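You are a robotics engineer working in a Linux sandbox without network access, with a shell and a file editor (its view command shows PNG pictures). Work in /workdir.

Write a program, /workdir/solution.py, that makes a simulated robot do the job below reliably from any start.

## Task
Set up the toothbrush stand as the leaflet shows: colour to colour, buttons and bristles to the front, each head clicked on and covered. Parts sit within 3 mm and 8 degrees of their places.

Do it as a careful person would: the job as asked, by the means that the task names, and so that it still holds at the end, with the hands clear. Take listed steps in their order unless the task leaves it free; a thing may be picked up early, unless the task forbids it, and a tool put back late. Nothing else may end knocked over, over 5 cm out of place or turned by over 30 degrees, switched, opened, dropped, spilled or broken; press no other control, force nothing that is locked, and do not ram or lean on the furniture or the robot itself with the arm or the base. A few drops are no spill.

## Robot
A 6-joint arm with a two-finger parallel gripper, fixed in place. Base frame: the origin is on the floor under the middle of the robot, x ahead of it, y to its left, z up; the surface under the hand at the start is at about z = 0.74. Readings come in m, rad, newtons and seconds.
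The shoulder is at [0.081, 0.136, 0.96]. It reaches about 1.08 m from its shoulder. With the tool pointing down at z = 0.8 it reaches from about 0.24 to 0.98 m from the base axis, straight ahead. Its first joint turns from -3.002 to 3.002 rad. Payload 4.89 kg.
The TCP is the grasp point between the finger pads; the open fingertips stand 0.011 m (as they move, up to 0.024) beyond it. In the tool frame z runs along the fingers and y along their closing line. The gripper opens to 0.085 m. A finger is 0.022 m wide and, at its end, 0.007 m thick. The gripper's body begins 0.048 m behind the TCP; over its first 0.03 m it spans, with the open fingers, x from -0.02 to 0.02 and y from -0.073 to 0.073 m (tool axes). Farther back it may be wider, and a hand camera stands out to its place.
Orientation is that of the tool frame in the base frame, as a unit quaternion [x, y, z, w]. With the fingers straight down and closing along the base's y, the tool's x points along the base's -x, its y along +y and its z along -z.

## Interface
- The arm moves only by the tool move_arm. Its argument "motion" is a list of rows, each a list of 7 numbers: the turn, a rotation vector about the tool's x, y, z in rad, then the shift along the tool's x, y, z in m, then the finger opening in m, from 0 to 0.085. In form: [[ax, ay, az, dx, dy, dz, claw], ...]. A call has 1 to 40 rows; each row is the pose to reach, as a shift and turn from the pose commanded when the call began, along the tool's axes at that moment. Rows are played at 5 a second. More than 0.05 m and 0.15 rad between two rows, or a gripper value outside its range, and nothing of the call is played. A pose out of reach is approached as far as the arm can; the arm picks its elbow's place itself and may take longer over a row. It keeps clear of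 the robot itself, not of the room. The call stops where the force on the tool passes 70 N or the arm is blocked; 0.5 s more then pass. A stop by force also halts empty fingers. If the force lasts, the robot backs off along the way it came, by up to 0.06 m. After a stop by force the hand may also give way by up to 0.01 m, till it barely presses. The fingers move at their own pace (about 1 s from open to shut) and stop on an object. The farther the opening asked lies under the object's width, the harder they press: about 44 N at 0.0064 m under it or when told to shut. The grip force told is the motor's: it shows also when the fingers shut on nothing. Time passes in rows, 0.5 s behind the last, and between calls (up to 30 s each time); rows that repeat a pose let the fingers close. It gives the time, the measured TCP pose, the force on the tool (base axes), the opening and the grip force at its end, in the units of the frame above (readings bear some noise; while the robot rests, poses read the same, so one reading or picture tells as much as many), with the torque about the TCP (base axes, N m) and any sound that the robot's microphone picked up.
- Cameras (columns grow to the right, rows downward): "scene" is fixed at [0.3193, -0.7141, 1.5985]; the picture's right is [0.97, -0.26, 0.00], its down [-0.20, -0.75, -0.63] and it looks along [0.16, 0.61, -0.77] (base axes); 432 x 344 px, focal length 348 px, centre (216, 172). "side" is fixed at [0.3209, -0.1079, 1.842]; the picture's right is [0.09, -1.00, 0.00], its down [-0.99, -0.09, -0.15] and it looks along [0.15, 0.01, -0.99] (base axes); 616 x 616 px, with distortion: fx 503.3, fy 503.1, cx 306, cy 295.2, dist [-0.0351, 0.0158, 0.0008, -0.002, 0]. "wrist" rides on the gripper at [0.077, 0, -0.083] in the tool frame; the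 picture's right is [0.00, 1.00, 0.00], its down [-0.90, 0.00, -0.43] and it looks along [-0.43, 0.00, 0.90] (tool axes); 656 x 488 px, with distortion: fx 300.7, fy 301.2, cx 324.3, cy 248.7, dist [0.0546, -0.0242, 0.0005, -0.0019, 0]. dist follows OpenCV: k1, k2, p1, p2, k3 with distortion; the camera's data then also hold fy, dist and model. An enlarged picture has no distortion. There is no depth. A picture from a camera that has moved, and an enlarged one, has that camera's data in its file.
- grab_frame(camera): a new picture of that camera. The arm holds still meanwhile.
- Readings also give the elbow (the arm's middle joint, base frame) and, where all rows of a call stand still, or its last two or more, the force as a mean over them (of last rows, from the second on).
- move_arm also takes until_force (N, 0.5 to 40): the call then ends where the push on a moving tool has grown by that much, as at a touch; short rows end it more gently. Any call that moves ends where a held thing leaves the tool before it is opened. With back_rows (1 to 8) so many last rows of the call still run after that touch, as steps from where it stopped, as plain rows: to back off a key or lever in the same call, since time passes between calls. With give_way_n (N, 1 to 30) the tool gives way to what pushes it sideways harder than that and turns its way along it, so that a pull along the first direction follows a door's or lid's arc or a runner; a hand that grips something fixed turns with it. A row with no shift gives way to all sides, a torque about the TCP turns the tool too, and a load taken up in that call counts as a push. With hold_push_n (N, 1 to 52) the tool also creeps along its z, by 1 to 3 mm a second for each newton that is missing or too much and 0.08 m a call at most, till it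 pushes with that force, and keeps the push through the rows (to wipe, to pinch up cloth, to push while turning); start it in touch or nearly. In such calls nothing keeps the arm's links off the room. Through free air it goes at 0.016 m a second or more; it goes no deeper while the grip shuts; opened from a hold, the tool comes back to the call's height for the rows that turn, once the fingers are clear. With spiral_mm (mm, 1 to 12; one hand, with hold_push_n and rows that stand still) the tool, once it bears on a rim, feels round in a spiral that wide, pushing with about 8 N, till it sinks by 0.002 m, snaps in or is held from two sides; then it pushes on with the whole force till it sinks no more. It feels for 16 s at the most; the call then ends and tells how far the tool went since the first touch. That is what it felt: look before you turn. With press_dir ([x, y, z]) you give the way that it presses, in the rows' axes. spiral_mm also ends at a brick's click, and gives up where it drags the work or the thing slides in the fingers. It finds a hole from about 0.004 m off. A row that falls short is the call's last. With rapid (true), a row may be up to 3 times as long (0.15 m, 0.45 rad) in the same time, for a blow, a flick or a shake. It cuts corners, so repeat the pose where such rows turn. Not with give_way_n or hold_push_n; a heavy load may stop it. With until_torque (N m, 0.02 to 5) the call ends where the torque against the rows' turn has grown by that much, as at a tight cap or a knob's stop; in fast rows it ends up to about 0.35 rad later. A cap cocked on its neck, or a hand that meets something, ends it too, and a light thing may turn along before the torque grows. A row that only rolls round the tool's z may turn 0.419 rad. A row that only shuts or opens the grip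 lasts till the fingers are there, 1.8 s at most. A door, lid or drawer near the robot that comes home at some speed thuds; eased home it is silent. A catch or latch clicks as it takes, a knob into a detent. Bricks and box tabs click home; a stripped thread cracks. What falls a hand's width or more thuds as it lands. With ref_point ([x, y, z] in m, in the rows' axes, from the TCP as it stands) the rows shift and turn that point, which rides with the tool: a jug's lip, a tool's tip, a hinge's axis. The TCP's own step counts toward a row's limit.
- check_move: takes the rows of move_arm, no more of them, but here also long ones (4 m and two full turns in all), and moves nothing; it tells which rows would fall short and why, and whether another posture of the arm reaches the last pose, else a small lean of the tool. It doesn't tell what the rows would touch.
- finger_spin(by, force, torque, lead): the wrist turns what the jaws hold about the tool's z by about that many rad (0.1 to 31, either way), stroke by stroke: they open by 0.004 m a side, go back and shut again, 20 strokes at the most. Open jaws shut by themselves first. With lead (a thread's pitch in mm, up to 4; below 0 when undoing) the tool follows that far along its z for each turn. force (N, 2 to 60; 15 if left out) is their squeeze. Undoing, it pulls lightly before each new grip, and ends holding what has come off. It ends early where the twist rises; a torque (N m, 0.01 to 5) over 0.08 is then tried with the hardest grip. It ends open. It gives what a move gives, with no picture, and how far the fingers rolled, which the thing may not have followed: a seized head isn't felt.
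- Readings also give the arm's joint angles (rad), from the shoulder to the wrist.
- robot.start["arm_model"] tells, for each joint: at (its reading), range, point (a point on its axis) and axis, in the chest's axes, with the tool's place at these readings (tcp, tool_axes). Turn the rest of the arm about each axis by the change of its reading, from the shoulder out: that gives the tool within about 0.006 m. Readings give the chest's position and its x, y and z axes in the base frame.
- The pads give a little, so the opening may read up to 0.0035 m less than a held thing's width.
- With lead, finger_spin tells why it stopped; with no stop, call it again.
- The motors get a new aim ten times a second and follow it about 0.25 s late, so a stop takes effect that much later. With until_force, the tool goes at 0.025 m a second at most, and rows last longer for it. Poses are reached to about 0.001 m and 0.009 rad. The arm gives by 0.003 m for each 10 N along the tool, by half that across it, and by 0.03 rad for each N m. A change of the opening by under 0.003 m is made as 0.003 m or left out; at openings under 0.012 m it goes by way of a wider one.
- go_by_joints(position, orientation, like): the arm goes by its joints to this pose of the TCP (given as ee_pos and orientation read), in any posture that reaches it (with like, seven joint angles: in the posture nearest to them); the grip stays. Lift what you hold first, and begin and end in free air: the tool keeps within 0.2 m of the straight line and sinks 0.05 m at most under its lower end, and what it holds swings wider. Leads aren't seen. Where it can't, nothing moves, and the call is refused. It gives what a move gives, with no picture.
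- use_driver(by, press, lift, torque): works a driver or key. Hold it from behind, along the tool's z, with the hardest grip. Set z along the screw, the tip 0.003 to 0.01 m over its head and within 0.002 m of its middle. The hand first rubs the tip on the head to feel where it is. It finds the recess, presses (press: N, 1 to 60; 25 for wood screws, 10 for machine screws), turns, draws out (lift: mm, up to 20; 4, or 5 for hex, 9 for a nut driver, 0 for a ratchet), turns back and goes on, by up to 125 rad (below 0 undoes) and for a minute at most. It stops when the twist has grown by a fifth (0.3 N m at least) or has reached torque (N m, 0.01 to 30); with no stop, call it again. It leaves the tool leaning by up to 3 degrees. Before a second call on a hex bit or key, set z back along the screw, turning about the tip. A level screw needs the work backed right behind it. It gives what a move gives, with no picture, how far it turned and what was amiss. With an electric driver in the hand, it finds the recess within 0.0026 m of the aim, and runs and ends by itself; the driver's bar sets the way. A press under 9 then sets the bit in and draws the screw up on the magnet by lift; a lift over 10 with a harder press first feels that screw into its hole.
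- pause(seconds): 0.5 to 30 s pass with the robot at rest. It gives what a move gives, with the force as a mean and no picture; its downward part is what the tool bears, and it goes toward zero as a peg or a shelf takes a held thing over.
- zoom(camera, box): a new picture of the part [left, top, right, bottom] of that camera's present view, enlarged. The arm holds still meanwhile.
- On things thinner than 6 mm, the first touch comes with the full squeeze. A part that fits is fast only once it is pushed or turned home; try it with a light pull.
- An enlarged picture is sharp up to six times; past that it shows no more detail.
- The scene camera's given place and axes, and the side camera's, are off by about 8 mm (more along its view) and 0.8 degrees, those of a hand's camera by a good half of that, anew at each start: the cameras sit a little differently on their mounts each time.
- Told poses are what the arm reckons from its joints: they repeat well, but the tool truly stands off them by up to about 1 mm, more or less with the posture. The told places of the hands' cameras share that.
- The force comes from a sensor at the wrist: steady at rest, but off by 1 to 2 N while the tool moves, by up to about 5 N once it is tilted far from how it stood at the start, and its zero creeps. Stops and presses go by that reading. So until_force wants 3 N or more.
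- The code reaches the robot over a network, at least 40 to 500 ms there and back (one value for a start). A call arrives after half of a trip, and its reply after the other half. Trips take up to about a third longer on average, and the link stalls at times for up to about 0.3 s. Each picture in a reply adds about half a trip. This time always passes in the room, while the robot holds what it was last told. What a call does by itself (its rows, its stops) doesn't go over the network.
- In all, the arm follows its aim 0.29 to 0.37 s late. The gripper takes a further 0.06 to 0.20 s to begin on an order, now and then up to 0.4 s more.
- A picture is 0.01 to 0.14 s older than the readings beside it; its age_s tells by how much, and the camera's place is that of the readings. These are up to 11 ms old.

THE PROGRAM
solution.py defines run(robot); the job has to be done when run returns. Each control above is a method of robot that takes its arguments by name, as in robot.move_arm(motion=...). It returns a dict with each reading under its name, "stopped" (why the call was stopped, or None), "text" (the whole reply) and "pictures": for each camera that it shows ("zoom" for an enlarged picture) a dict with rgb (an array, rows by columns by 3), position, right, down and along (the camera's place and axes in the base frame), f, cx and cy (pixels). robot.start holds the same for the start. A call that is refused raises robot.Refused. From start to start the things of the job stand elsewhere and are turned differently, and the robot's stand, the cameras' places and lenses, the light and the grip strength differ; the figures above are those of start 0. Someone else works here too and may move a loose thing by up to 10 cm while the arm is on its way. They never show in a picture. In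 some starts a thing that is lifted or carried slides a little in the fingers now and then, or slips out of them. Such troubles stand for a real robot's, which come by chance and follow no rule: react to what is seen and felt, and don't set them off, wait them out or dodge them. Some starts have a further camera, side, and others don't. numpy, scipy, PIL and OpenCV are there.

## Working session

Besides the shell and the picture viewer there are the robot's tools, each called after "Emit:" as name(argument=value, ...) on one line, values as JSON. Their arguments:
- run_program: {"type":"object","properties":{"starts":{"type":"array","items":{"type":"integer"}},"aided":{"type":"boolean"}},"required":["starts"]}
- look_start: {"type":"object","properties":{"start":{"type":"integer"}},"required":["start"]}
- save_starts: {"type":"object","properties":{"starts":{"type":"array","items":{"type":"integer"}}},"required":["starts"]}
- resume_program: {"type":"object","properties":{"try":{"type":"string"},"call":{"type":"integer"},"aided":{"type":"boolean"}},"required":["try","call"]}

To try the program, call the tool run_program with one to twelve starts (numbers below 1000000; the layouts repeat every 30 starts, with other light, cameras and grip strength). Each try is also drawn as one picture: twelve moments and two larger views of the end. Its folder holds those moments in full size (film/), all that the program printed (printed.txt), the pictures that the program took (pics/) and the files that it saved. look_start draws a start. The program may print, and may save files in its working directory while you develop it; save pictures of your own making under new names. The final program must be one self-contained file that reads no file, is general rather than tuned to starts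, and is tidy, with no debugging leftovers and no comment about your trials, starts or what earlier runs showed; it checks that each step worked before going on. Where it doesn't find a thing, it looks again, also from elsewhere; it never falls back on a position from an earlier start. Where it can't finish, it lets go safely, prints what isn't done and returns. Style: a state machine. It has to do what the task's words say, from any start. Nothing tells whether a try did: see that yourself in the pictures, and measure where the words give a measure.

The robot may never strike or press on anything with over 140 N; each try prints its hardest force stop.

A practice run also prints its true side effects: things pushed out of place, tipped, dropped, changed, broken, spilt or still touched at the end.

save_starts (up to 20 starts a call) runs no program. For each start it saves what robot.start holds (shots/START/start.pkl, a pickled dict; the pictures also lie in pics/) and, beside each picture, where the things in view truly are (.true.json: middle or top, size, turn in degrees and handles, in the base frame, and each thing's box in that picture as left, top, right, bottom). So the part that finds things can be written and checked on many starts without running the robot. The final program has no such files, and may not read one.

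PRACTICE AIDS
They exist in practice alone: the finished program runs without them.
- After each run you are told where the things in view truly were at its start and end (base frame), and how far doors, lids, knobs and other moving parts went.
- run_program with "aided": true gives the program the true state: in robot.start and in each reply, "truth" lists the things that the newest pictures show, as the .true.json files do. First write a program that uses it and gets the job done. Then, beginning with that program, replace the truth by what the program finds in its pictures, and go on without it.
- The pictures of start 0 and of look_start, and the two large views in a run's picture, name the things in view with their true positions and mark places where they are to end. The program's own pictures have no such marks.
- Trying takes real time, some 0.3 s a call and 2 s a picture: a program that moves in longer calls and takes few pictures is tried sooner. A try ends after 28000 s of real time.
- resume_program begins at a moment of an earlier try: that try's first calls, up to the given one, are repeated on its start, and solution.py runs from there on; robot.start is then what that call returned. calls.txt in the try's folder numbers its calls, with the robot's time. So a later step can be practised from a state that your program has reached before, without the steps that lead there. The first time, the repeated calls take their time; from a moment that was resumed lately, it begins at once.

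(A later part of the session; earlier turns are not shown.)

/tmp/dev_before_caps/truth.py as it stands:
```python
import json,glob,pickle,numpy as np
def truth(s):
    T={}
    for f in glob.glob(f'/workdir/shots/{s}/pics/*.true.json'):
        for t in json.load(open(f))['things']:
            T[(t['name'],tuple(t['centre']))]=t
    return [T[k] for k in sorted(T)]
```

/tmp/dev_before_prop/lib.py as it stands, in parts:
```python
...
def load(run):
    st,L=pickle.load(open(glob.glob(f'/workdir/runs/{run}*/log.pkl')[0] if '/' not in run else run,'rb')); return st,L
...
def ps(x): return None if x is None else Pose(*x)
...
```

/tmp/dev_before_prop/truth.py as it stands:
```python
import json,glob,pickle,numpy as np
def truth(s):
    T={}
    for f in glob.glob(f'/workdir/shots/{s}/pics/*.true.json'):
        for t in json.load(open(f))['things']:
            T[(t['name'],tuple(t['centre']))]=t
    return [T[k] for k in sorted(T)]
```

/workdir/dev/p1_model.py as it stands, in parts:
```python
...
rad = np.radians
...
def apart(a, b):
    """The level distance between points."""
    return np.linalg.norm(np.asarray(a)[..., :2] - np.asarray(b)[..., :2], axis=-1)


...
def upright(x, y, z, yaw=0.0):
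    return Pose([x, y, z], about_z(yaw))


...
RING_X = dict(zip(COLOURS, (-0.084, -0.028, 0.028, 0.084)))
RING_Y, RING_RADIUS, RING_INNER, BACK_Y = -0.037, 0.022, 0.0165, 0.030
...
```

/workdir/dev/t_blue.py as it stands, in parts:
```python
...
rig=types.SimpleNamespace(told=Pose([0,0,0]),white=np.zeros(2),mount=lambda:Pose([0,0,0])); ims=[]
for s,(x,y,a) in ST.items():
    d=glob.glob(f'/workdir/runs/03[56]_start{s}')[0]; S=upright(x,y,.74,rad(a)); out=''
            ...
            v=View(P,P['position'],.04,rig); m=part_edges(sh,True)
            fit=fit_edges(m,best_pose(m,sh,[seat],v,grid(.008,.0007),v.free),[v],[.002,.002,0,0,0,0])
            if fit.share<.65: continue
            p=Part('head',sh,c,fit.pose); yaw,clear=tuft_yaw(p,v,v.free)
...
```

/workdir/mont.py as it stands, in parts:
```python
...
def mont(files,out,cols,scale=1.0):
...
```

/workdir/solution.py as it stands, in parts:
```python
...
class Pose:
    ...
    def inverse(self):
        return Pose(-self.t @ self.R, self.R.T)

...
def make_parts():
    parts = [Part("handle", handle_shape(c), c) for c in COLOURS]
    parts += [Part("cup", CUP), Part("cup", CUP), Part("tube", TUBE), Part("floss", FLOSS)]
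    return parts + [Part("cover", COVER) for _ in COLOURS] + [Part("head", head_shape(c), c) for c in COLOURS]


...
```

View /tmp/m.png

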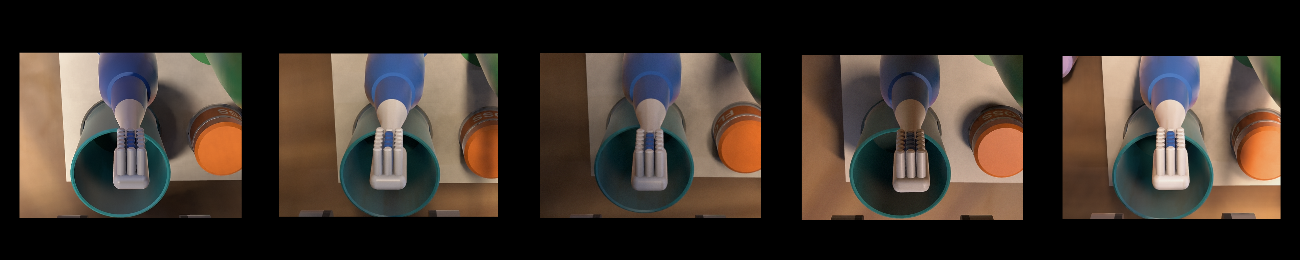

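```bash
cd /workdir/dev && sed -i 's/grid(.008,.0007),v.free),\[v\],\[.002,.002,0,0,0,0\])/(grid(.008,.001)[:,None]+np.outer(np.arange(-.008,.0081,.002),UP)).reshape(-1,3),v.free),[v],[.002,.002,.003,.01,.01,0])/; s/fit.share<.65/fit.share<.6/; s/^for s,(x,y,a) in ST.items():/for s,(x,y,a) in [(k,ST[k]) for k in (20,26,27,28,29)]:/; s/h=.045\*/h=.03*/' t_blue.py && timeout 560 python3 t_blue.py
```

```text
20  | green pic 292 facing 1.0 fit 0.65 yaw-stand -1.3 clear 0.3 | blue pic 321 facing 1.0 fit 0.89 yaw-stand +3.8 clear 0.8
26  | green pic 286 facing 1.0 fit 0.90 yaw-stand -0.2 clear 1.0 | blue pic 315 facing 1.0 fit 0.92 yaw-stand +0.3 clear 1.6
27  | green pic 285 facing 1.0 fit 0.92 yaw-stand +1.2 clear 1.0 | blue pic 313 facing 1.0 fit 0.86 yaw-stand +1.8 clear 1.7
28  | green pic 283 facing 1.0 fit 0.89 yaw-stand +1.9 clear 1.0 | blue pic 309 facing 1.0 fit 0.87 yaw-stand +4.3 clear 1.9
29  | green pic 351 facing 1.0 fit 0.92 yaw-stand +1.5 clear 1.0 | blue pic 376 facing 1.0 fit 0.93 yaw-stand +1.7 clear 1.7
```

View /tmp/m.png

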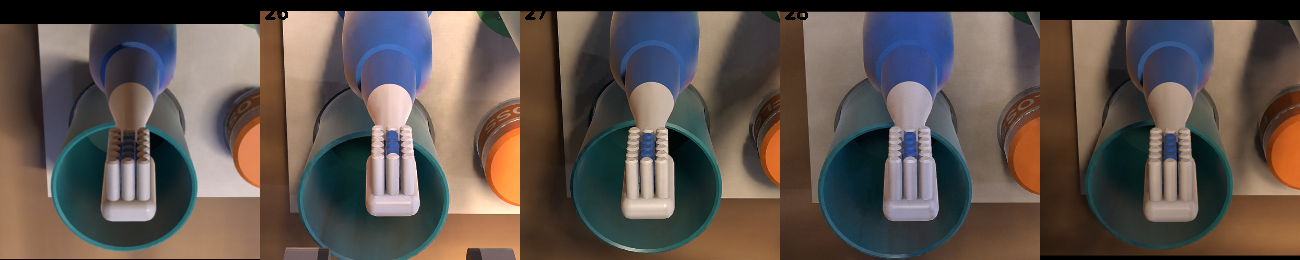

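```bash
cd /workdir/dev && python3 - <<'EOF'
from lib import *
D={20:((.578,.003,0),[(.494,-.032),(.55,-.032),(.661,-.032),(.606,-.033)]),
21:((.699,-.048,152),[(.741,-.03),(.79,-.057),(.691,-.003),(.642,.023)]),
22:((.639,.02,-100),[(.619,.109),(.609,.054),(.59,-.056),(.6,-.001)]),
23:((.583,-.143,-100),[(.562,-.055),(.553,-.108),(.543,-.165),(.535,-.22)]),
24:((.574,.052,30),[(.52,-.02),(.568,.007),(.616,.036),(.663,.065)]),
25:((.671,-.078,-91),[(.636,-.05),(.637,.006),(.635,-.107),(.635,-.162)]),
26:((.519,.051,-91),[(.485,.136),(.484,.079),(.484,.023),(.483,-.032)]),
27:((.657,-.105,-80),[(.608,-.029),(.627,-.139),(.618,-.083),(.637,-.194)]),
28:((.581,-.003,-108),[(.556,.035),(.573,.088),(.538,-.02),(.522,-.072)]),
29:((.57,-.063,-90),[(.535,.02),(.535,-.035),(.536,-.147),(.536,-.091)])}
A=[]
for s,((x,y,a),C) in D.items():
    R=upright(x,y,0,rad(a))([[v,RING_Y,0] for v in RING_X.values()]); o=[apart(R,c).min()*1000 for c in C]; A+=o; print(s,np.round(o,1))
print('mean %.1f max %.1f'%(np.mean(A),max(A)))
ims=[]
for r in('035_start21','035_start22','035_start23','036_start29'):
    F=sorted(glob.glob(f'/workdir/runs/{r}/pics/*_wrist.png')+glob.glob(f'/workdir/runs/{r}/pics/*_zoom.png')); k=''.join('w' if 'wrist' in f else 'z' for f in F)
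    i=k.index('wwwwww',25); print(r,[f[-13:-4] for f in F[i-2:i+2]])
    for f in F[i-2:i+2]:
        im=cv2.resize(cv2.imread(f),(656,488)); cv2.putText(im,r[-2:]+' '+f.split('/')[-1],(6,30),0,1,(255,255,255),2); ims.append(im)
mont(ims,'/tmp/m.png',4,.5)
EOF
```

```text
20 [2.  2.  2.2 1. ]
21 [1.5 2.3 1.  1.1]
22 [1.9 1.6 2.  2.3]
23 [1.4 1.9 1.6 3.1]
24 [2.1 1.1 2.2 3.8]
25 [1.6 1.7 2.2 2.5]
26 [1.6 1.6 2.6 2.5]
27 [2.  1.6 2.5 1.9]
28 [1.5 1.3 2.  2.2]
29 [2.2 2.  3.  3. ]
mean 2.0 max 3.8
035_start21 ['402_wrist', '/403_zoom', '414_wrist', '416_wrist']
035_start22 ['084_wrist', '/085_zoom', '095_wrist', '097_wrist']
035_start23 ['054_wrist', '057_wrist', '059_wrist', '062_wrist']
036_start29 ['/160_zoom', '/163_zoom', '171_wrist', '173_wrist']
```

View /tmp/m.png

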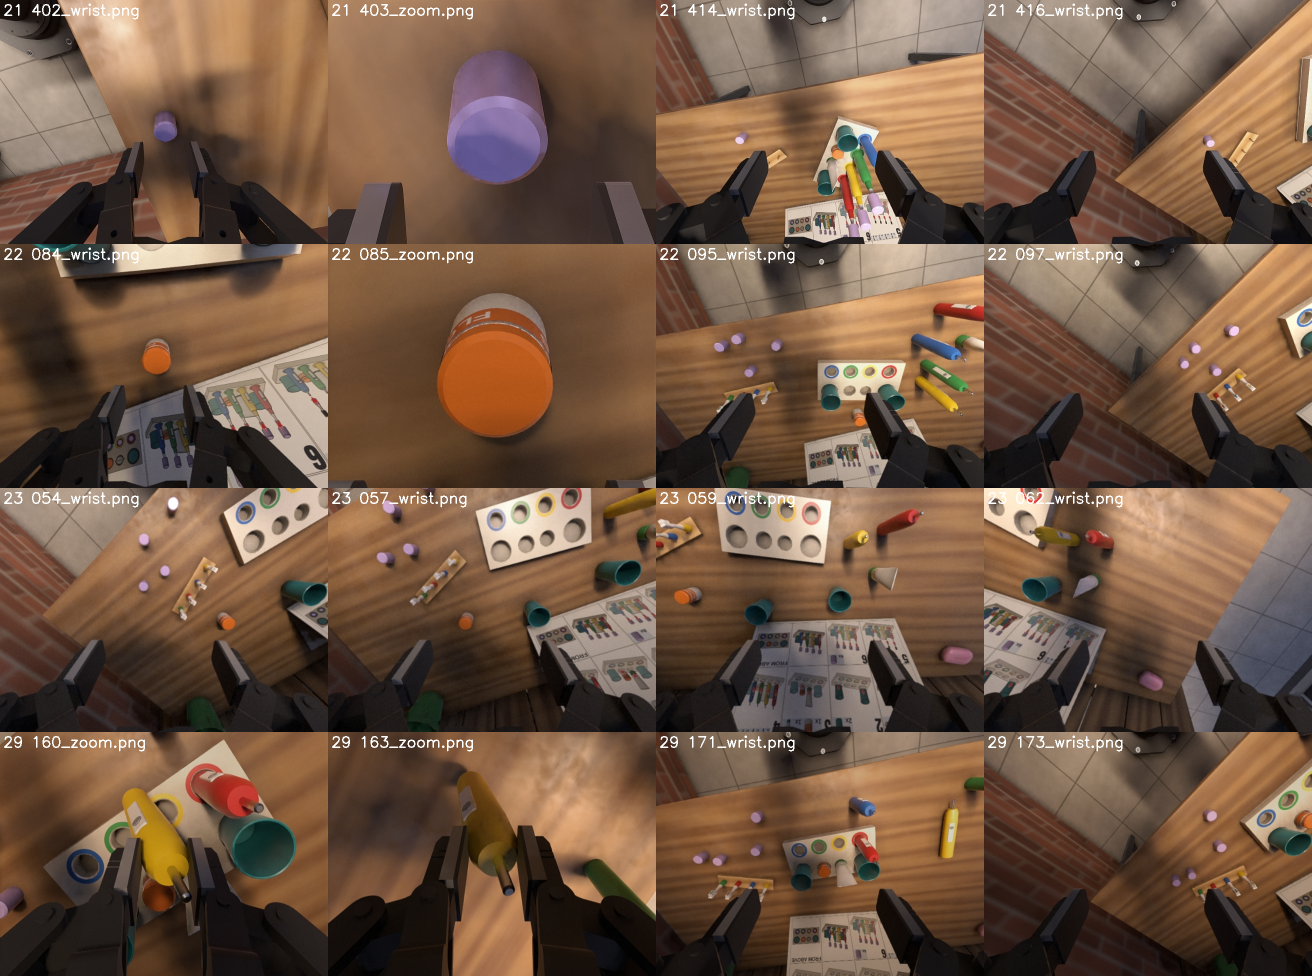

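```bash
cd /workdir && md5sum solution.py
cd dev && cat > t_cov.py <<'EOF'
from lib import *
A=[]
for run in sys.argv[1:]:
  for d in sorted(glob.glob(f'/workdir/runs/{run}*/log.pkl')):
    st,L=load(d); P=L[-1]; S=ps(P['stand']); parts=make_parts(); at={s:(p,ps(x)) for p,x,s in zip(parts,P['poses'],P['slots']) if s is not None}
    if len(at)<16: continue
    for k,x in enumerate(RING_X.values()):
        n=np.array([x,RING_Y]); g=lambda i:(S.inverse()(at[i][1](at[i][0].shape.middle))[:2]-n)*1000
        ax=S.R.T@at[12+k][1].R[:,2]
        A.append([*g(4+k),*g(8+k),*g(12+k),*np.degrees(ax[:2])])
A=np.array(A); print(len(A),'covers; x,y in stand frame, mm')
for n,v in(('handle',A[:,0:2]),('head',A[:,2:4]),('cover',A[:,4:6]),('cover-head',A[:,4:6]-A[:,2:4]),('tilt deg',A[:,6:8])):
    r=np.hypot(*v.T); print('%-11s mean'%n,v.mean(0).round(2),'sd',v.std(0).round(2),'| r p50 %.2f p95 %.2f max %.2f'%(*np.percentile(r,[50,95]),r.max()))
y=A[:,5]-A[:,3]; t=A[:,7]
for lo,hi in((-9,-5),(-5,-3),(-3,-1.5),(-1.5,-.5),(-.5,2)):
    m=(t>=lo)&(t<hi); print('tilt',lo,hi,m.sum(),'cover-head y %.2f'%y[m].mean() if m.any() else '')
EOF
python3 t_cov.py 028 029 031 032 033; ls ../runs/035_start24/pics | grep -c png; cat ../runs/035_start24/pics/$(ls ../runs/035_start24/pics | grep zoom.json | head -1) | tr -d '\n ' | cut -c1-500
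```

```text
51183170bb7888d2b03bea46b1d1ad17  solution.py
160 covers; x,y in stand frame, mm
handle      mean [-0.05  0.04] sd [0.43 0.52] | r p50 0.57 p95 1.22 max 1.64
head        mean [-0.05  0.07] sd [0.43 0.53] | r p50 0.57 p95 1.24 max 1.63
cover       mean [0.05 1.88] sd [0.54 0.65] | r p50 2.10 p95 2.78 max 3.15
cover-head  mean [0.09 1.81] sd [0.34 0.29] | r p50 1.88 p95 2.24 max 2.51
tilt deg    mean [ 0.   -1.28] sd [0.1  1.47] | r p50 1.10 p95 3.71 max 4.41
tilt -9 -5 0 
tilt -5 -3 25 cover-head y 1.71
tilt -3 -1.5 43 cover-head y 1.69
tilt -1.5 -0.5 27 cover-head y 1.85
tilt -0.5 2 65 cover-head y 1.91
121
{"position":[0.3451,0.0315,0.9918],"right":[-0.0944,0.9955,0.0024],"down":[0.6988,0.0646,0.7124],"along":[0.7091,0.069,-0.7018],"f":632.3,"cx":372.3,"cy":308.5,"age_s":0.036}
```

```bash
cd /workdir && md5sum solution.py /tmp/final_v1.py && wc -l solution.py && ls dev runs | head -150 && cat dev/t_blue.py && cat dev/t_cov.py
```

```text
51183170bb7888d2b03bea46b1d1ad17  solution.py
51183170bb7888d2b03bea46b1d1ad17  /tmp/final_v1.py
2312 solution.py
dev:
base.py
build.py
cache.pkl
cache.py
fit_shapes.py
fit_stand.py
harness.py
lib.py
mk_btn.py
mkcache.py
old
old_job.py
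ov.py
ov2.py
p1_model.py
p2_vision.py
p3_arm.py
p4_world.py
p5_plan.py
p6_job.py
pics.py
prof.py
rect.py
resid.py
t1.py
t2.py
t3.py
t_bare.py
t_blue.py
t_btn.py
t_cov.py
t_end.py
t_ex.py
t_fall.py
t_find.py
t_held.py
t_hue.py
t_hull.py
t_low.py
t_plan.py
t_plan2.py
t_prop.py
t_pur.py
t_read.py
t_seat.py
t_short.py
t_stand.py
t_stats.py
t_sup.py
t_survey.py
t_syn.py
t_unw.py
t_van.py
t_yaw.py
truth.py
vis0.py
x1.py
x2.py
x3.py
x4.py
x4a.py
x_drop.py
x_fly.py
x_paths.py

runs:
002_start1
003_start0
004_start0
005_start19
006_start1
006_start10
006_start13
006_start14
006_start17
006_start2
006_start3
006_start5
006_start7
006_start9
007_start13
007_start14
007_start17
007_start3
008_start14
009_start14
010_start14
011_start14
012_start14
013_start14
014_start14
015_start14
015_start3
016_start14
016_start3
017_start30
017_start31
017_start32
017_start34
017_start35
017_start36
017_start37
017_start38
018_start14
019_start30
019_start31
019_start35
019_start37
020_start33
020_start39
020_start46
021_start33
021_start40
021_start41
021_start46
022_start32
022_start33
022_start34
022_start36
022_start37
022_start38
022_start39
022_start40
022_start41
022_start42
022_start43
022_start46
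023_start33
023_start37
023_start39
023_start40
023_start43
023_start44
023_start45
023_start47
024_start66
024_start68
024_start69
024_start70
024_start72
024_start76
025_start32
025_start33
025_start37
025_start43
025_start45
025_start47
025_start48
025_start49
from lib import *
import lib,json,types
lib.__dict__['dbg']=lambda *a:None; lib.__dict__['finger_blocks']=lambda o:[]
ST={20:(.578,.003,0),21:(.699,-.048,152),22:(.639,.02,-100),23:(.583,-.143,-100),24:(.574,.052,30),25:(.671,-.078,-91),26:(.519,.051,-91),27:(.657,-.105,-80),28:(.581,-.003,-108),29:(.57,-.063,-90)}
rig=types.SimpleNamespace(told=Pose([0,0,0]),white=np.zeros(2),mount=lambda:Pose([0,0,0])); ims=[]
for s,(x,y,a) in [(k,ST[k]) for k in (20,26,27,28,29)]:
    d=glob.glob(f'/workdir/runs/03[56]_start{s}')[0]; S=upright(x,y,.74,rad(a)); out=''
    files=sorted(glob.glob(d+'/pics/*_zoom.json'))[-42:]
    for c in('green','blue'):
        sh=head_shape(c); seat=S@Pose([RING_X[c],RING_Y,STAND_FLOOR+HANDLE_TOP]); res=[]
        for f in files:
            P=json.load(open(f)); P['rgb']=cv2.imread(f[:-4]+'png')[...,::-1].copy()
            cam=Pose(P['position'],camera_axes(P)); q=cam.inverse()(seat([0,0,.05])); uv=q[:2]/q[2]*P['f']+[P['cx'],P['cy']]
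            if not(.05<q[2]<.25 and 120<uv[0]<536 and 60<uv[1]<428): continue
            v=View(P,P['position'],.04,rig); m=part_edges(sh,True)
            fit=fit_edges(m,best_pose(m,sh,[seat],v,(grid(.008,.001)[:,None]+np.outer(np.arange(-.008,.0081,.002),UP)).reshape(-1,3),v.free),[v],[.002,.002,.003,.01,.01,0])
            if fit.share<.6: continue
            p=Part('head',sh,c,fit.pose); yaw,clear=tuft_yaw(p,v,v.free)
            res.append((faces(fit.pose,FRONT,v)+.2*fit.share,fit.share,np.degrees(wrap(yaw-S.yaw)),clear,f,v,fit.pose))
        if not res: out+=f' | {c} not measured'; continue
        r=max(res,key=lambda r:r[0]); out+=' | %s pic %s facing %.1f fit %.2f yaw-stand %+.1f clear %.1f'%(c,r[4][-13:-10],r[0]-.2*r[1],*r[1:4])
        if c=='blue':
            v,pose=r[5:]; u=v.project(pose([0,0,.04])); h=.03*v.scale(pose([0,0,.04])); k=130/h
            im=cv2.warpAffine(cv2.imread(r[4][:-4]+'png'),np.float32([[k,0,130-k*u[0]],[0,k,130-k*u[1]]]),(260,260)); cv2.putText(im,str(s),(4,18),0,.6,(0,0,0),2); ims.append(im)
    print(s,out,flush=True)
mont(ims,'/tmp/m.png',5,1.0)
from lib import *
A=[]
for run in sys.argv[1:]:
  for d in sorted(glob.glob(f'/workdir/runs/{run}*/log.pkl')):
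    st,L=load(d); P=L[-1]; S=ps(P['stand']); parts=make_parts(); at={s:(p,ps(x)) for p,x,s in zip(parts,P['poses'],P['slots']) if s is not None}
    if len(at)<16: continue
    for k,x in enumerate(RING_X.values()):
        n=np.array([x,RING_Y]); g=lambda i:(S.inverse()(at[i][1](at[i][0].shape.middle))[:2]-n)*1000
        ax=S.R.T@at[12+k][1].R[:,2]
        A.append([*g(4+k),*g(8+k),*g(12+k),*np.degrees(ax[:2])])
A=np.array(A); print(len(A),'covers; x,y in stand frame, mm')
for n,v in(('handle',A[:,0:2]),('head',A[:,2:4]),('cover',A[:,4:6]),('cover-head',A[:,4:6]-A[:,2:4]),('tilt deg',A[:,6:8])):
    r=np.hypot(*v.T); print('%-11s mean'%n,v.mean(0).round(2),'sd',v.std(0).round(2),'| r p50 %.2f p95 %.2f max %.2f'%(*np.percentile(r,[50,95]),r.max()))
y=A[:,5]-A[:,3]; t=A[:,7]
for lo,hi in((-9,-5),(-5,-3),(-3,-1.5),(-1.5,-.5),(-.5,2)):
    m=(t>=lo)&(t<hi); print('tilt',lo,hi,m.sum(),'cover-head y %.2f'%y[m].mean() if m.any() else '')
```

```bash
cd /workdir && sed -n 1,420p solution.py
```

```text
"""Sets up the toothbrush stand: cups, floss pot and tube, handles, heads, covers.

The wrist camera finds the parts by colour and shape, is calibrated on the stand, and
measures each part on the table, in the fingers and in its place. Job is the state machine.
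Lengths are in metres and angles in radians. A part's frame has its origin in the middle of
its foot, z along its axis and its front (button, bristles) towards -y; so has the stand's.
"""
from dataclasses import dataclass, field
from enum import Enum, auto
from functools import cached_property, lru_cache
from itertools import product

import cv2
import numpy as np
from scipy.ndimage import map_coordinates, maximum_filter, minimum_filter, uniform_filter1d
from scipy.optimize import least_squares
from scipy.sparse import coo_matrix
from scipy.sparse.csgraph import dijkstra
from scipy.spatial import cKDTree
from scipy.spatial.transform import Rotation

UP, FRONT = np.array([0.0, 0.0, 1.0]), np.array([0.0, -1.0, 0.0])
rad = np.radians


# ------------------------------------------------------------------ poses

def wrap(angle, period=2 * np.pi):
    return (angle + period / 2) % period - period / 2


def rotation(vector):
    return Rotation.from_rotvec(vector).as_matrix()


def turn_of(matrix):
    return Rotation.from_matrix(matrix).as_rotvec()


def about_z(angle):
    c, s = np.cos(angle), np.sin(angle)
    return np.array([[c, -s, 0], [s, c, 0], [0, 0, 1.0]])


def heading(vector):
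    return float(np.arctan2(vector[1], vector[0]))


def unit(vector):
    return vector / (np.linalg.norm(vector, axis=-1, keepdims=True) + 1e-12)


def apart(a, b):
    """The level distance between points."""
    return np.linalg.norm(np.asarray(a)[..., :2] - np.asarray(b)[..., :2], axis=-1)


class Pose:
    """A frame: place t and axes R. pose(points) maps out of it, pose @ other chains frames."""

    def __init__(self, t, R=None):
        self.t = np.array(t, float)
        self.R = np.eye(3) if R is None else np.array(R, float)

    def __call__(self, points):
        return np.asarray(points) @ self.R.T + self.t

    def __matmul__(self, other):
        return Pose(self(other.t), self.R @ other.R)

    def inverse(self):
        return Pose(-self.t @ self.R, self.R.T)

    def shifted(self, offset):
        return Pose(self.t + offset, self.R)

    def at_height(self, z):
        return Pose([self.t[0], self.t[1], z], self.R)

    def spun(self, angle):
        """Turned about its own z."""
        return Pose(self.t, self.R @ about_z(angle))

    def swung(self, angle, pivot):
        """Turned about the plumb line through pivot."""
        return Pose(pivot + about_z(angle) @ (self.t - pivot), about_z(angle) @ self.R)

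    def towards(self, other, share):
        return Pose(self.t + share * (other.t - self.t), self.R @ rotation(share * turn_of(self.R.T @ other.R)))

    @property
    def yaw(self):
        return heading(self.R[:, 0])

    @property
    def lean(self):
        return float(np.arccos(np.clip(self.R[2, 2], -1, 1)))


def upright(x, y, z, yaw=0.0):
    return Pose([x, y, z], about_z(yaw))


# ------------------------------------------------------------------ the things

COLOURS = ("red", "yellow", "green", "blue")
LABELS = COLOURS + ("teal", "purple", "orange", "white", "wood", "glare")
WHITE, WOOD, GLARE = (LABELS.index(label) for label in ("white", "wood", "glare"))

TABLE_Z = 0.74
STAND_HALF = np.array([0.125, 0.065])
STAND_TOP, STAND_FLOOR = 0.028, 0.008
RING_X = dict(zip(COLOURS, (-0.084, -0.028, 0.028, 0.084)))
RING_Y, RING_RADIUS, RING_INNER, BACK_Y = -0.037, 0.022, 0.0165, 0.030
RACK_TOP, PEG_TOP = 0.010, 0.032
HANDLE_TOP, SHAFT_TOP, HEAD_TOP = 0.135, 0.157, 0.072
COVER_SEAT = 0.0415
COVER_BACK = 0.0012  # a head's top edge lies behind its axis, and a cover hangs level only over that edge
LEAFLET_WIDTH, LEAFLET_LENGTH, LEAFLET_SLOPE = 0.42, 0.297, rad(60)


def ring(z, rx, ry=None, count=48):
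    a = np.linspace(0, 2 * np.pi, count, endpoint=False)
    return np.c_[rx * np.cos(a), (rx if ry is None else ry) * np.sin(a), np.full(count, z)]


class Shape:
    """A part as a stack of sections (z, half width, half depth, colour up to the next one).

    skin: coloured points on the surface; hulls: convex pieces as (points, z range whose outline
    is a true edge); circles: further edges (z, radius, seen all round from above 1, below -1, never 0);
    details: small hulls that only give edges, with the side they show from, if they sit on one.
    """

    def __init__(self, sections, hulls, circles=(), spacing=0.006, details=()):
        self.sections = np.array([s[:3] for s in sections])
        self.height, self.radius = self.sections[-1, 0], self.sections[:, 1].max()
        self.points = np.vstack([ring(*s, 16) for s in self.sections] + [hull for hull, _, _ in details])
        self.length = self.points[:, 2].max()
        self.hulls = [(np.vstack([ring(*s) for s in self.sections[a:b + 1]]), span) for a, b, span in hulls]
        self.circles, self.details = circles, details
        points, normals, labels = [], [], []
        for low, high in zip(sections, sections[1:]):
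            if low[3] is None:
                continue
            levels = max(1, round((high[0] - low[0]) / spacing))
            for k in (np.arange(levels) + 0.5) / levels:
                z, rx, ry = np.array(low[:3]) * (1 - k) + np.array(high[:3]) * k
                points.append(ring(z, rx, ry, 16))
                normals.append(unit(ring(0, ry, rx, 16)))
                labels += [LABELS.index(low[3])] * 16
        z, rx, ry, colour = sections[-1]
        if colour:
            for k, count in ((0.3, 8), (0.75, 16)):
                points.append(ring(z, rx * k, ry * k, count))
                normals.append(np.tile(UP, (count, 1)))
                labels += [LABELS.index(colour)] * count
        self.skin, self.normals, self.labels = np.vstack(points), np.vstack(normals), np.array(labels)
        self.colour = next((l for l in labels if l != WHITE), WHITE)
        self.middle = np.array([0, 0, self.height / 2])
        on_side = min(rad(np.arange(80, 100, 0.5)), key=lambda lean: self.resting(0, 0, 0, lean)(0.8 * self.middle)[2])
        self.leans = (0.0, on_side, np.pi) if self.height < 4 * self.radius else (0.0, on_side)

    def resting(self, x, y, support, lean=0.0, yaw=0.0):
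        """The pose with its middle over x, y in which it rests on a top of that height."""
        return self.set_on(about_z(yaw) @ rotation([lean, 0, 0]), x, y, support)

    def set_on(self, axes, x, y, support):
        middle = axes @ self.middle
        return Pose([x - middle[0], y - middle[1], support - (self.points @ axes[2]).min()], axes)


def round_shape(profile, *rest):
    return Shape([(z, r, r, c) for z, r, c in profile], *rest)


def box(x, y, z):
    return np.array(list(product(x, y, z)), float)


def handle_shape(c):
    shaft = np.vstack([ring(HANDLE_TOP, .0024), ring(SHAFT_TOP - .0008, .0024)])
    return round_shape([(0, .0134, None), (.001, .014, c), (.045, .014, c), (.060, .014, c), (.096, .014, c),
                        (.1245, .0127, c), (HANDLE_TOP, .009, c)], [(0, 2, (0, .044)), (2, 6, (.061, 1))],
                       [(HANDLE_TOP, .009, 1), (0, .0134, -1)], 0.009, [(shaft, (.138, 1), None)])


def head_shape(c):
    neck = np.vstack([ring(.023, .0056), ring(.034, .0037)])
    plate = box((-.0053, .0053), (.0018, .0062), (.049, .071))
    return Shape([(0, .0075, .0075, c), (.006, .0075, .0075, c), (.013, .0071, .0071, c), (.023, .0056, .0056, "white"),
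                  (.034, .0037, .0037, "white"), (.050, .0032, .0032, None), (.0501, .0052, .0066, "white"),
                  (HEAD_TOP, .0052, .0066, None)], [(0, 3, (0, .0225))], [(.023, .0056, 0), (0, .0075, -1)], 0.005,
                 [(neck, (.025, .033), None), (plate, (.054, 1), FRONT)])


CUP = round_shape([(0, .0234, None), (.001, .0239, "teal"), (.022, .024, "teal"), (.078, .0279, "teal")],
                  [(0, 2, (0, .021)), (2, 3, (.023, 1))], [(.078, .0279, 1), (.078, .0259, 1), (0, .0234, -1)], 0.011)
FLOSS = round_shape([(0, .0174, None), (.001, .0178, "white"), (.0216, .018, "orange"), (.033, .018, None),
                     (.037, .018, "orange"), (.046, .018, None), (.048, .016, "orange")], [(0, 6, (0, 1))],
                    [(.0216, .018, 0), (.048, .016, 1), (0, .0174, -1)])
TUBE = Shape([(0, .0158, .0158, "green"), (.020, .0158, .0158, None), (.026, .0158, .0158, "white"),
              (.060, .018, .0131, "white"), (.075, .01925, .01, "white"), (.090, .0205, .0069, "white"),
              (.105, .02175, .0037, "white"), (.120, .023, .0006, None)],
             [(0, 1, (0, .019)), (2, 3, (.027, .059)), (3, 4, (.0605, .0745)), (4, 5, (.0755, .0895)),
              (5, 6, (.0905, .1045)), (6, 7, (.1055, 1))], [(.0255, .0158, 0)], 0.006)
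COVER = round_shape([(0, .0124, "purple"), (.0308, .0124, None), (.0328, .0104, "purple")], [(0, 2, (0, 1))],
                    [(.0308, .0124, 0), (.0328, .0104, 1), (0, .0124, -1), (0, .0108, -1)])
BUCKET = round_shape([(0, .05, "green"), (.12, .068, "green")], [(0, 1, (0, 1))], (), 0.02)


@dataclass(eq=False)
class Part:
    """One of the things to fit, and what is known of it. doubtful: it may rest otherwise than it seemed."""
    kind: str
    shape: Shape
    colour: str = ""
    pose: Pose = None
    yaw_known: bool = False
    doubtful: bool = False
    slot: "Slot" = None

    @property
    def name(self):
        return f"{self.colour} {self.kind}".strip()

    @property
    def period(self):
        """The turn about its axis after which it looks the same; 0 for a round part."""
        return {"handle": 2 * np.pi, "head": 2 * np.pi, "tube": np.pi}.get(self.kind, 0)

    @property
    def fallen(self):
        return self.pose.lean > rad(30)

    @property
    def middle(self):
        return self.pose(self.shape.middle)

    @property
    def support(self):
        """The height of what it rests on."""
        return self.pose(self.shape.points)[:, 2].min()


@dataclass(eq=False)
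class Slot:
    """A place of the leaflet: offset is the part's foot from that of the stand, or of the base's part.

    seated: the part was felt to go home.
    """
    name: str
    kind: str
    colour: str
    offset: tuple
    base: "Slot" = None
    part: Part = None
    tries: int = 0
    seated: bool = False
    done: bool = False

    @property
    def depth(self):
        """How far the part sinks from where it first can touch."""
        return {"head": SHAFT_TOP - HANDLE_TOP, "cover": HEAD_TOP - COVER_SEAT}.get(self.kind, STAND_TOP - STAND_FLOOR)

    def rests_on(self, other):
        return self.base is not None and (self.base is other or self.base.rests_on(other))


def make_parts():
    parts = [Part("handle", handle_shape(c), c) for c in COLOURS]
    parts += [Part("cup", CUP), Part("cup", CUP), Part("tube", TUBE), Part("floss", FLOSS)]
    return parts + [Part("cover", COVER) for _ in COLOURS] + [Part("head", head_shape(c), c) for c in COLOURS]


def make_slots():
    """The places in the leaflet's order."""
    back = [Slot(name, name.split()[-1], "", (x, BACK_Y, STAND_FLOOR))
            for name, x in (("left cup", -0.088), ("right cup", 0.088), ("floss", 0.025), ("tube", -0.025))]
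    handles = [Slot(f"{c} handle", "handle", c, (RING_X[c], RING_Y, STAND_FLOOR)) for c in COLOURS]
    heads = [Slot(f"{s.colour} head", "head", s.colour, (0, 0, HANDLE_TOP), s) for s in handles]
    covers = [Slot(f"cover on the {s.name}", "cover", "", (0, COVER_BACK, COVER_SEAT), s) for s in heads]
    return back + handles + heads + covers


# ------------------------------------------------------------------ the hand's shape

def fingertip(opening):
    """How far the fingertips stand beyond the TCP."""
    return 0.024 - 0.0572 + np.sqrt(0.0572 ** 2 - (opening / 2 - 0.006) ** 2)


def finger_blocks(opening):
    """Fingers, links and palm as convex blocks between rectangles (x0, x1, y0, y1, z), tool frame."""
    h, e = opening / 2, fingertip(opening)
    blocks = [[(-.02, .02, -.03, .03, -.048), (-.025, .025, -.04, .04, -.08)]]
    for s in (-1, 1):
        blocks.append([(-.011, .011, s * h, s * (h + .008), e), (-.011, .011, s * h, s * (h + .014), e - .012)])
        blocks.append([(-.011, .011, s * h, s * (h + .014), e - .012), (-.011, .011, s * h, s * (h + .015), e - .038)])
        blocks.append([(-.015, .015, s * h, s * (h + .031), e - .038),
                       (-.02, .02, s * .008, s * max(.063, h + .031), -.056)])
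        blocks.append([(-.02, .02, s * .008, s * max(.063, h + .031), -.056), (-.02, .02, s * .008, s * .07, -.08)])
    return blocks


def block_points(block, spacing):
    low, high = np.array(block)
    counts = [2 + int(abs(d) / spacing) for d in (high[1] - high[0], high[3] - high[2], high[4] - low[4])]
    u, v, w = (g.ravel() for g in np.meshgrid(*[np.linspace(0, 1, n) for n in counts]))
    r = low + np.outer(w, high - low)
    return np.c_[r[:, 0] + u * (r[:, 1] - r[:, 0]), r[:, 2] + v * (r[:, 3] - r[:, 2]), r[:, 4]]


@lru_cache
def hand_points(opening):
    """Points that fill the fingers, the body, the camera and the box behind it."""
    rear = [[(.056, .106, -.022, .022, -.071), (.03, .106, -.022, .022, -.12)],
            [(-.06, -.02, -.022, .022, -.076), (-.06, -.02, -.022, .022, -.12)]]
    points = [block_points(b, 0.011) for b in finger_blocks(opening) + rear]
    return np.vstack(points + [ring(z, 0.04, count=20) for z in np.arange(-0.09, -0.215, -0.012)])


# ------------------------------------------------------------------ pictures

# Hue range (degrees, in log chromaticity about white) and least saturation of each colour.
HUES = {"red": (-29, 8, .34), "yellow": (-96, -71, .34), "green": (-156, -98, .22), "blue": (92, 152, .2),
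        "teal": (160, 202, .3), "purple": (32, 84, .1)}
COLLAR_HUES = {"red": -14, "yellow": -83, "green": -133, "blue": 125}
# Weights of log red, green and blue that grow from each colour towards white.
PALLOR = {"red": (-1, .7, .3), "yellow": (-.4, -.6, 1), "green": (.7, -1, .3), "blue": (1, 0, -1)}
WOOD_CHROMA, STAND_CHROMA = np.array([0.27, -0.27]), np.array([0.05, -0.03])


def ramp(x, middle, width):
    return np.clip((x - middle) / width + 0.5, 0, 1)


def chroma(rgb):
    log = np.log(np.asarray(rgb, np.float32) + 6)
    return log[..., 0] - log[..., 1], log[..., 2] - log[..., 1]


def camera_axes(picture):
    return Rotation.from_matrix(np.array([picture[k] for k in ("right", "down", "along")]).T).as_matrix()


class Rig:
    """The wrist camera: its told mount on the tool, the correction to that, and its white point."""

    def __init__(self, start):
        tool = Pose(start["ee_pos"], Rotation.from_quat(start["orientation"]).as_matrix())
        picture = start["pictures"]["wrist"]
        self.told = tool.inverse() @ Pose(picture["position"], camera_axes(picture))
        self.correction = np.zeros(6)
        self.white = np.zeros(2)
        self.f, self.centre = picture["f"], np.array([picture["cx"], picture["cy"]])
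        self.size = np.array(picture["rgb"].shape[1::-1])

    def mount(self, correction=None):
        c = self.correction if correction is None else correction
        return self.told @ Pose(c[:3], rotation(c[3:]))


class View:
    """A wrist picture with the tool's pose.

    free is 1 where the hand doesn't hide the room; layers holds one map for each label and, last, free.
    """

    def __init__(self, picture, position, opening, rig):
        self.tool = Pose(position, camera_axes(picture) @ rig.told.R.T)
        self.rig, self.opening = rig, opening
        self.f = np.array([picture["f"], picture.get("fy", picture["f"])])
        self.centre = np.array([picture["cx"], picture["cy"]]) - 0.5
        self.dist = picture.get("dist", np.zeros(5))
        self.image = cv2.GaussianBlur(np.asarray(picture["rgb"], np.float32), (0, 0), 0.8)
        self.size = np.array(self.image.shape[1::-1])
        self.refresh()

    def refresh(self):
        """Takes over the rig's present calibration."""
        self.camera = self.tool @ self.rig.mount()
        gain = np.exp([-self.rig.white[0], 0, -self.rig.white[1]])
        a, b = chroma(np.minimum(self.image * (gain / gain.min()), 255))
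        hue, sat = np.degrees(np.arctan2(b, a)), np.hypot(a, b)
        lit = ramp(self.image.max(2), 22, 14)

        def within(low, high):
            return ramp((high - low) / 2 - abs(wrap(hue - (high + low) / 2, 360)), 0, 8) * lit

        maps = [within(low, high) * ramp(sat, least, least * 0.5) for low, high, least in HUES.values()]
        brown = within(-72, -30)
        samples = sat[(brown > 0.5) & (sat > 0.16)]
        wood = np.clip(np.percentile(samples, 40), 0.25, 0.55) if samples.size > 5000 else 0.38
        orange, pale = ramp(sat, 1.6 * wood, 0.5 * wood), ramp(-sat, -0.6 * wood, 0.35 * wood)
        maps += [brown * orange, pale * ramp(self.image.max(2), 55, 30), brown * (1 - orange) * (1 - pale),
                 pale * ramp(self.image.max(2), 240, 16)]
        self.free = np.ones(sat.shape, np.float32)
        for block in finger_blocks(self.opening):
            self.paint(self.free, self.tool(block_points(block, 1.0)), 0)
        self.layers = np.dstack([np.rint(m * self.free * 255).astype(np.uint8) for m in maps + [self.free]])

    @cached_property
    def slopes(self):
        """The change of the three colours to the right, then downward, with dark parts brought up."""
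        smooth = cv2.GaussianBlur(self.image, (0, 0), 1.6)
        level = np.sqrt(smooth.mean(2, keepdims=True) / 120 + 0.1)
        return (np.dstack(np.gradient(smooth, axis=(1, 0))) / level).astype(np.float32)

    def project(self, points, camera=None):
        camera = camera or self.camera
        q = (np.asarray(points) - camera.t) @ camera.R
        depth = np.maximum(q[..., 2], 0.005)
        x, y = q[..., 0] / depth, q[..., 1] / depth
        k1, k2, p1, p2, _ = self.dist
        r2 = np.minimum(x * x + y * y, 2.5)
        g = 1 + k1 * r2 + k2 * r2 * r2
        xd, yd = np.clip(x, -2, 2), np.clip(y, -2, 2)
        return np.stack([x * g + 2 * p1 * xd * yd + p2 * (r2 + 2 * xd * xd),
```

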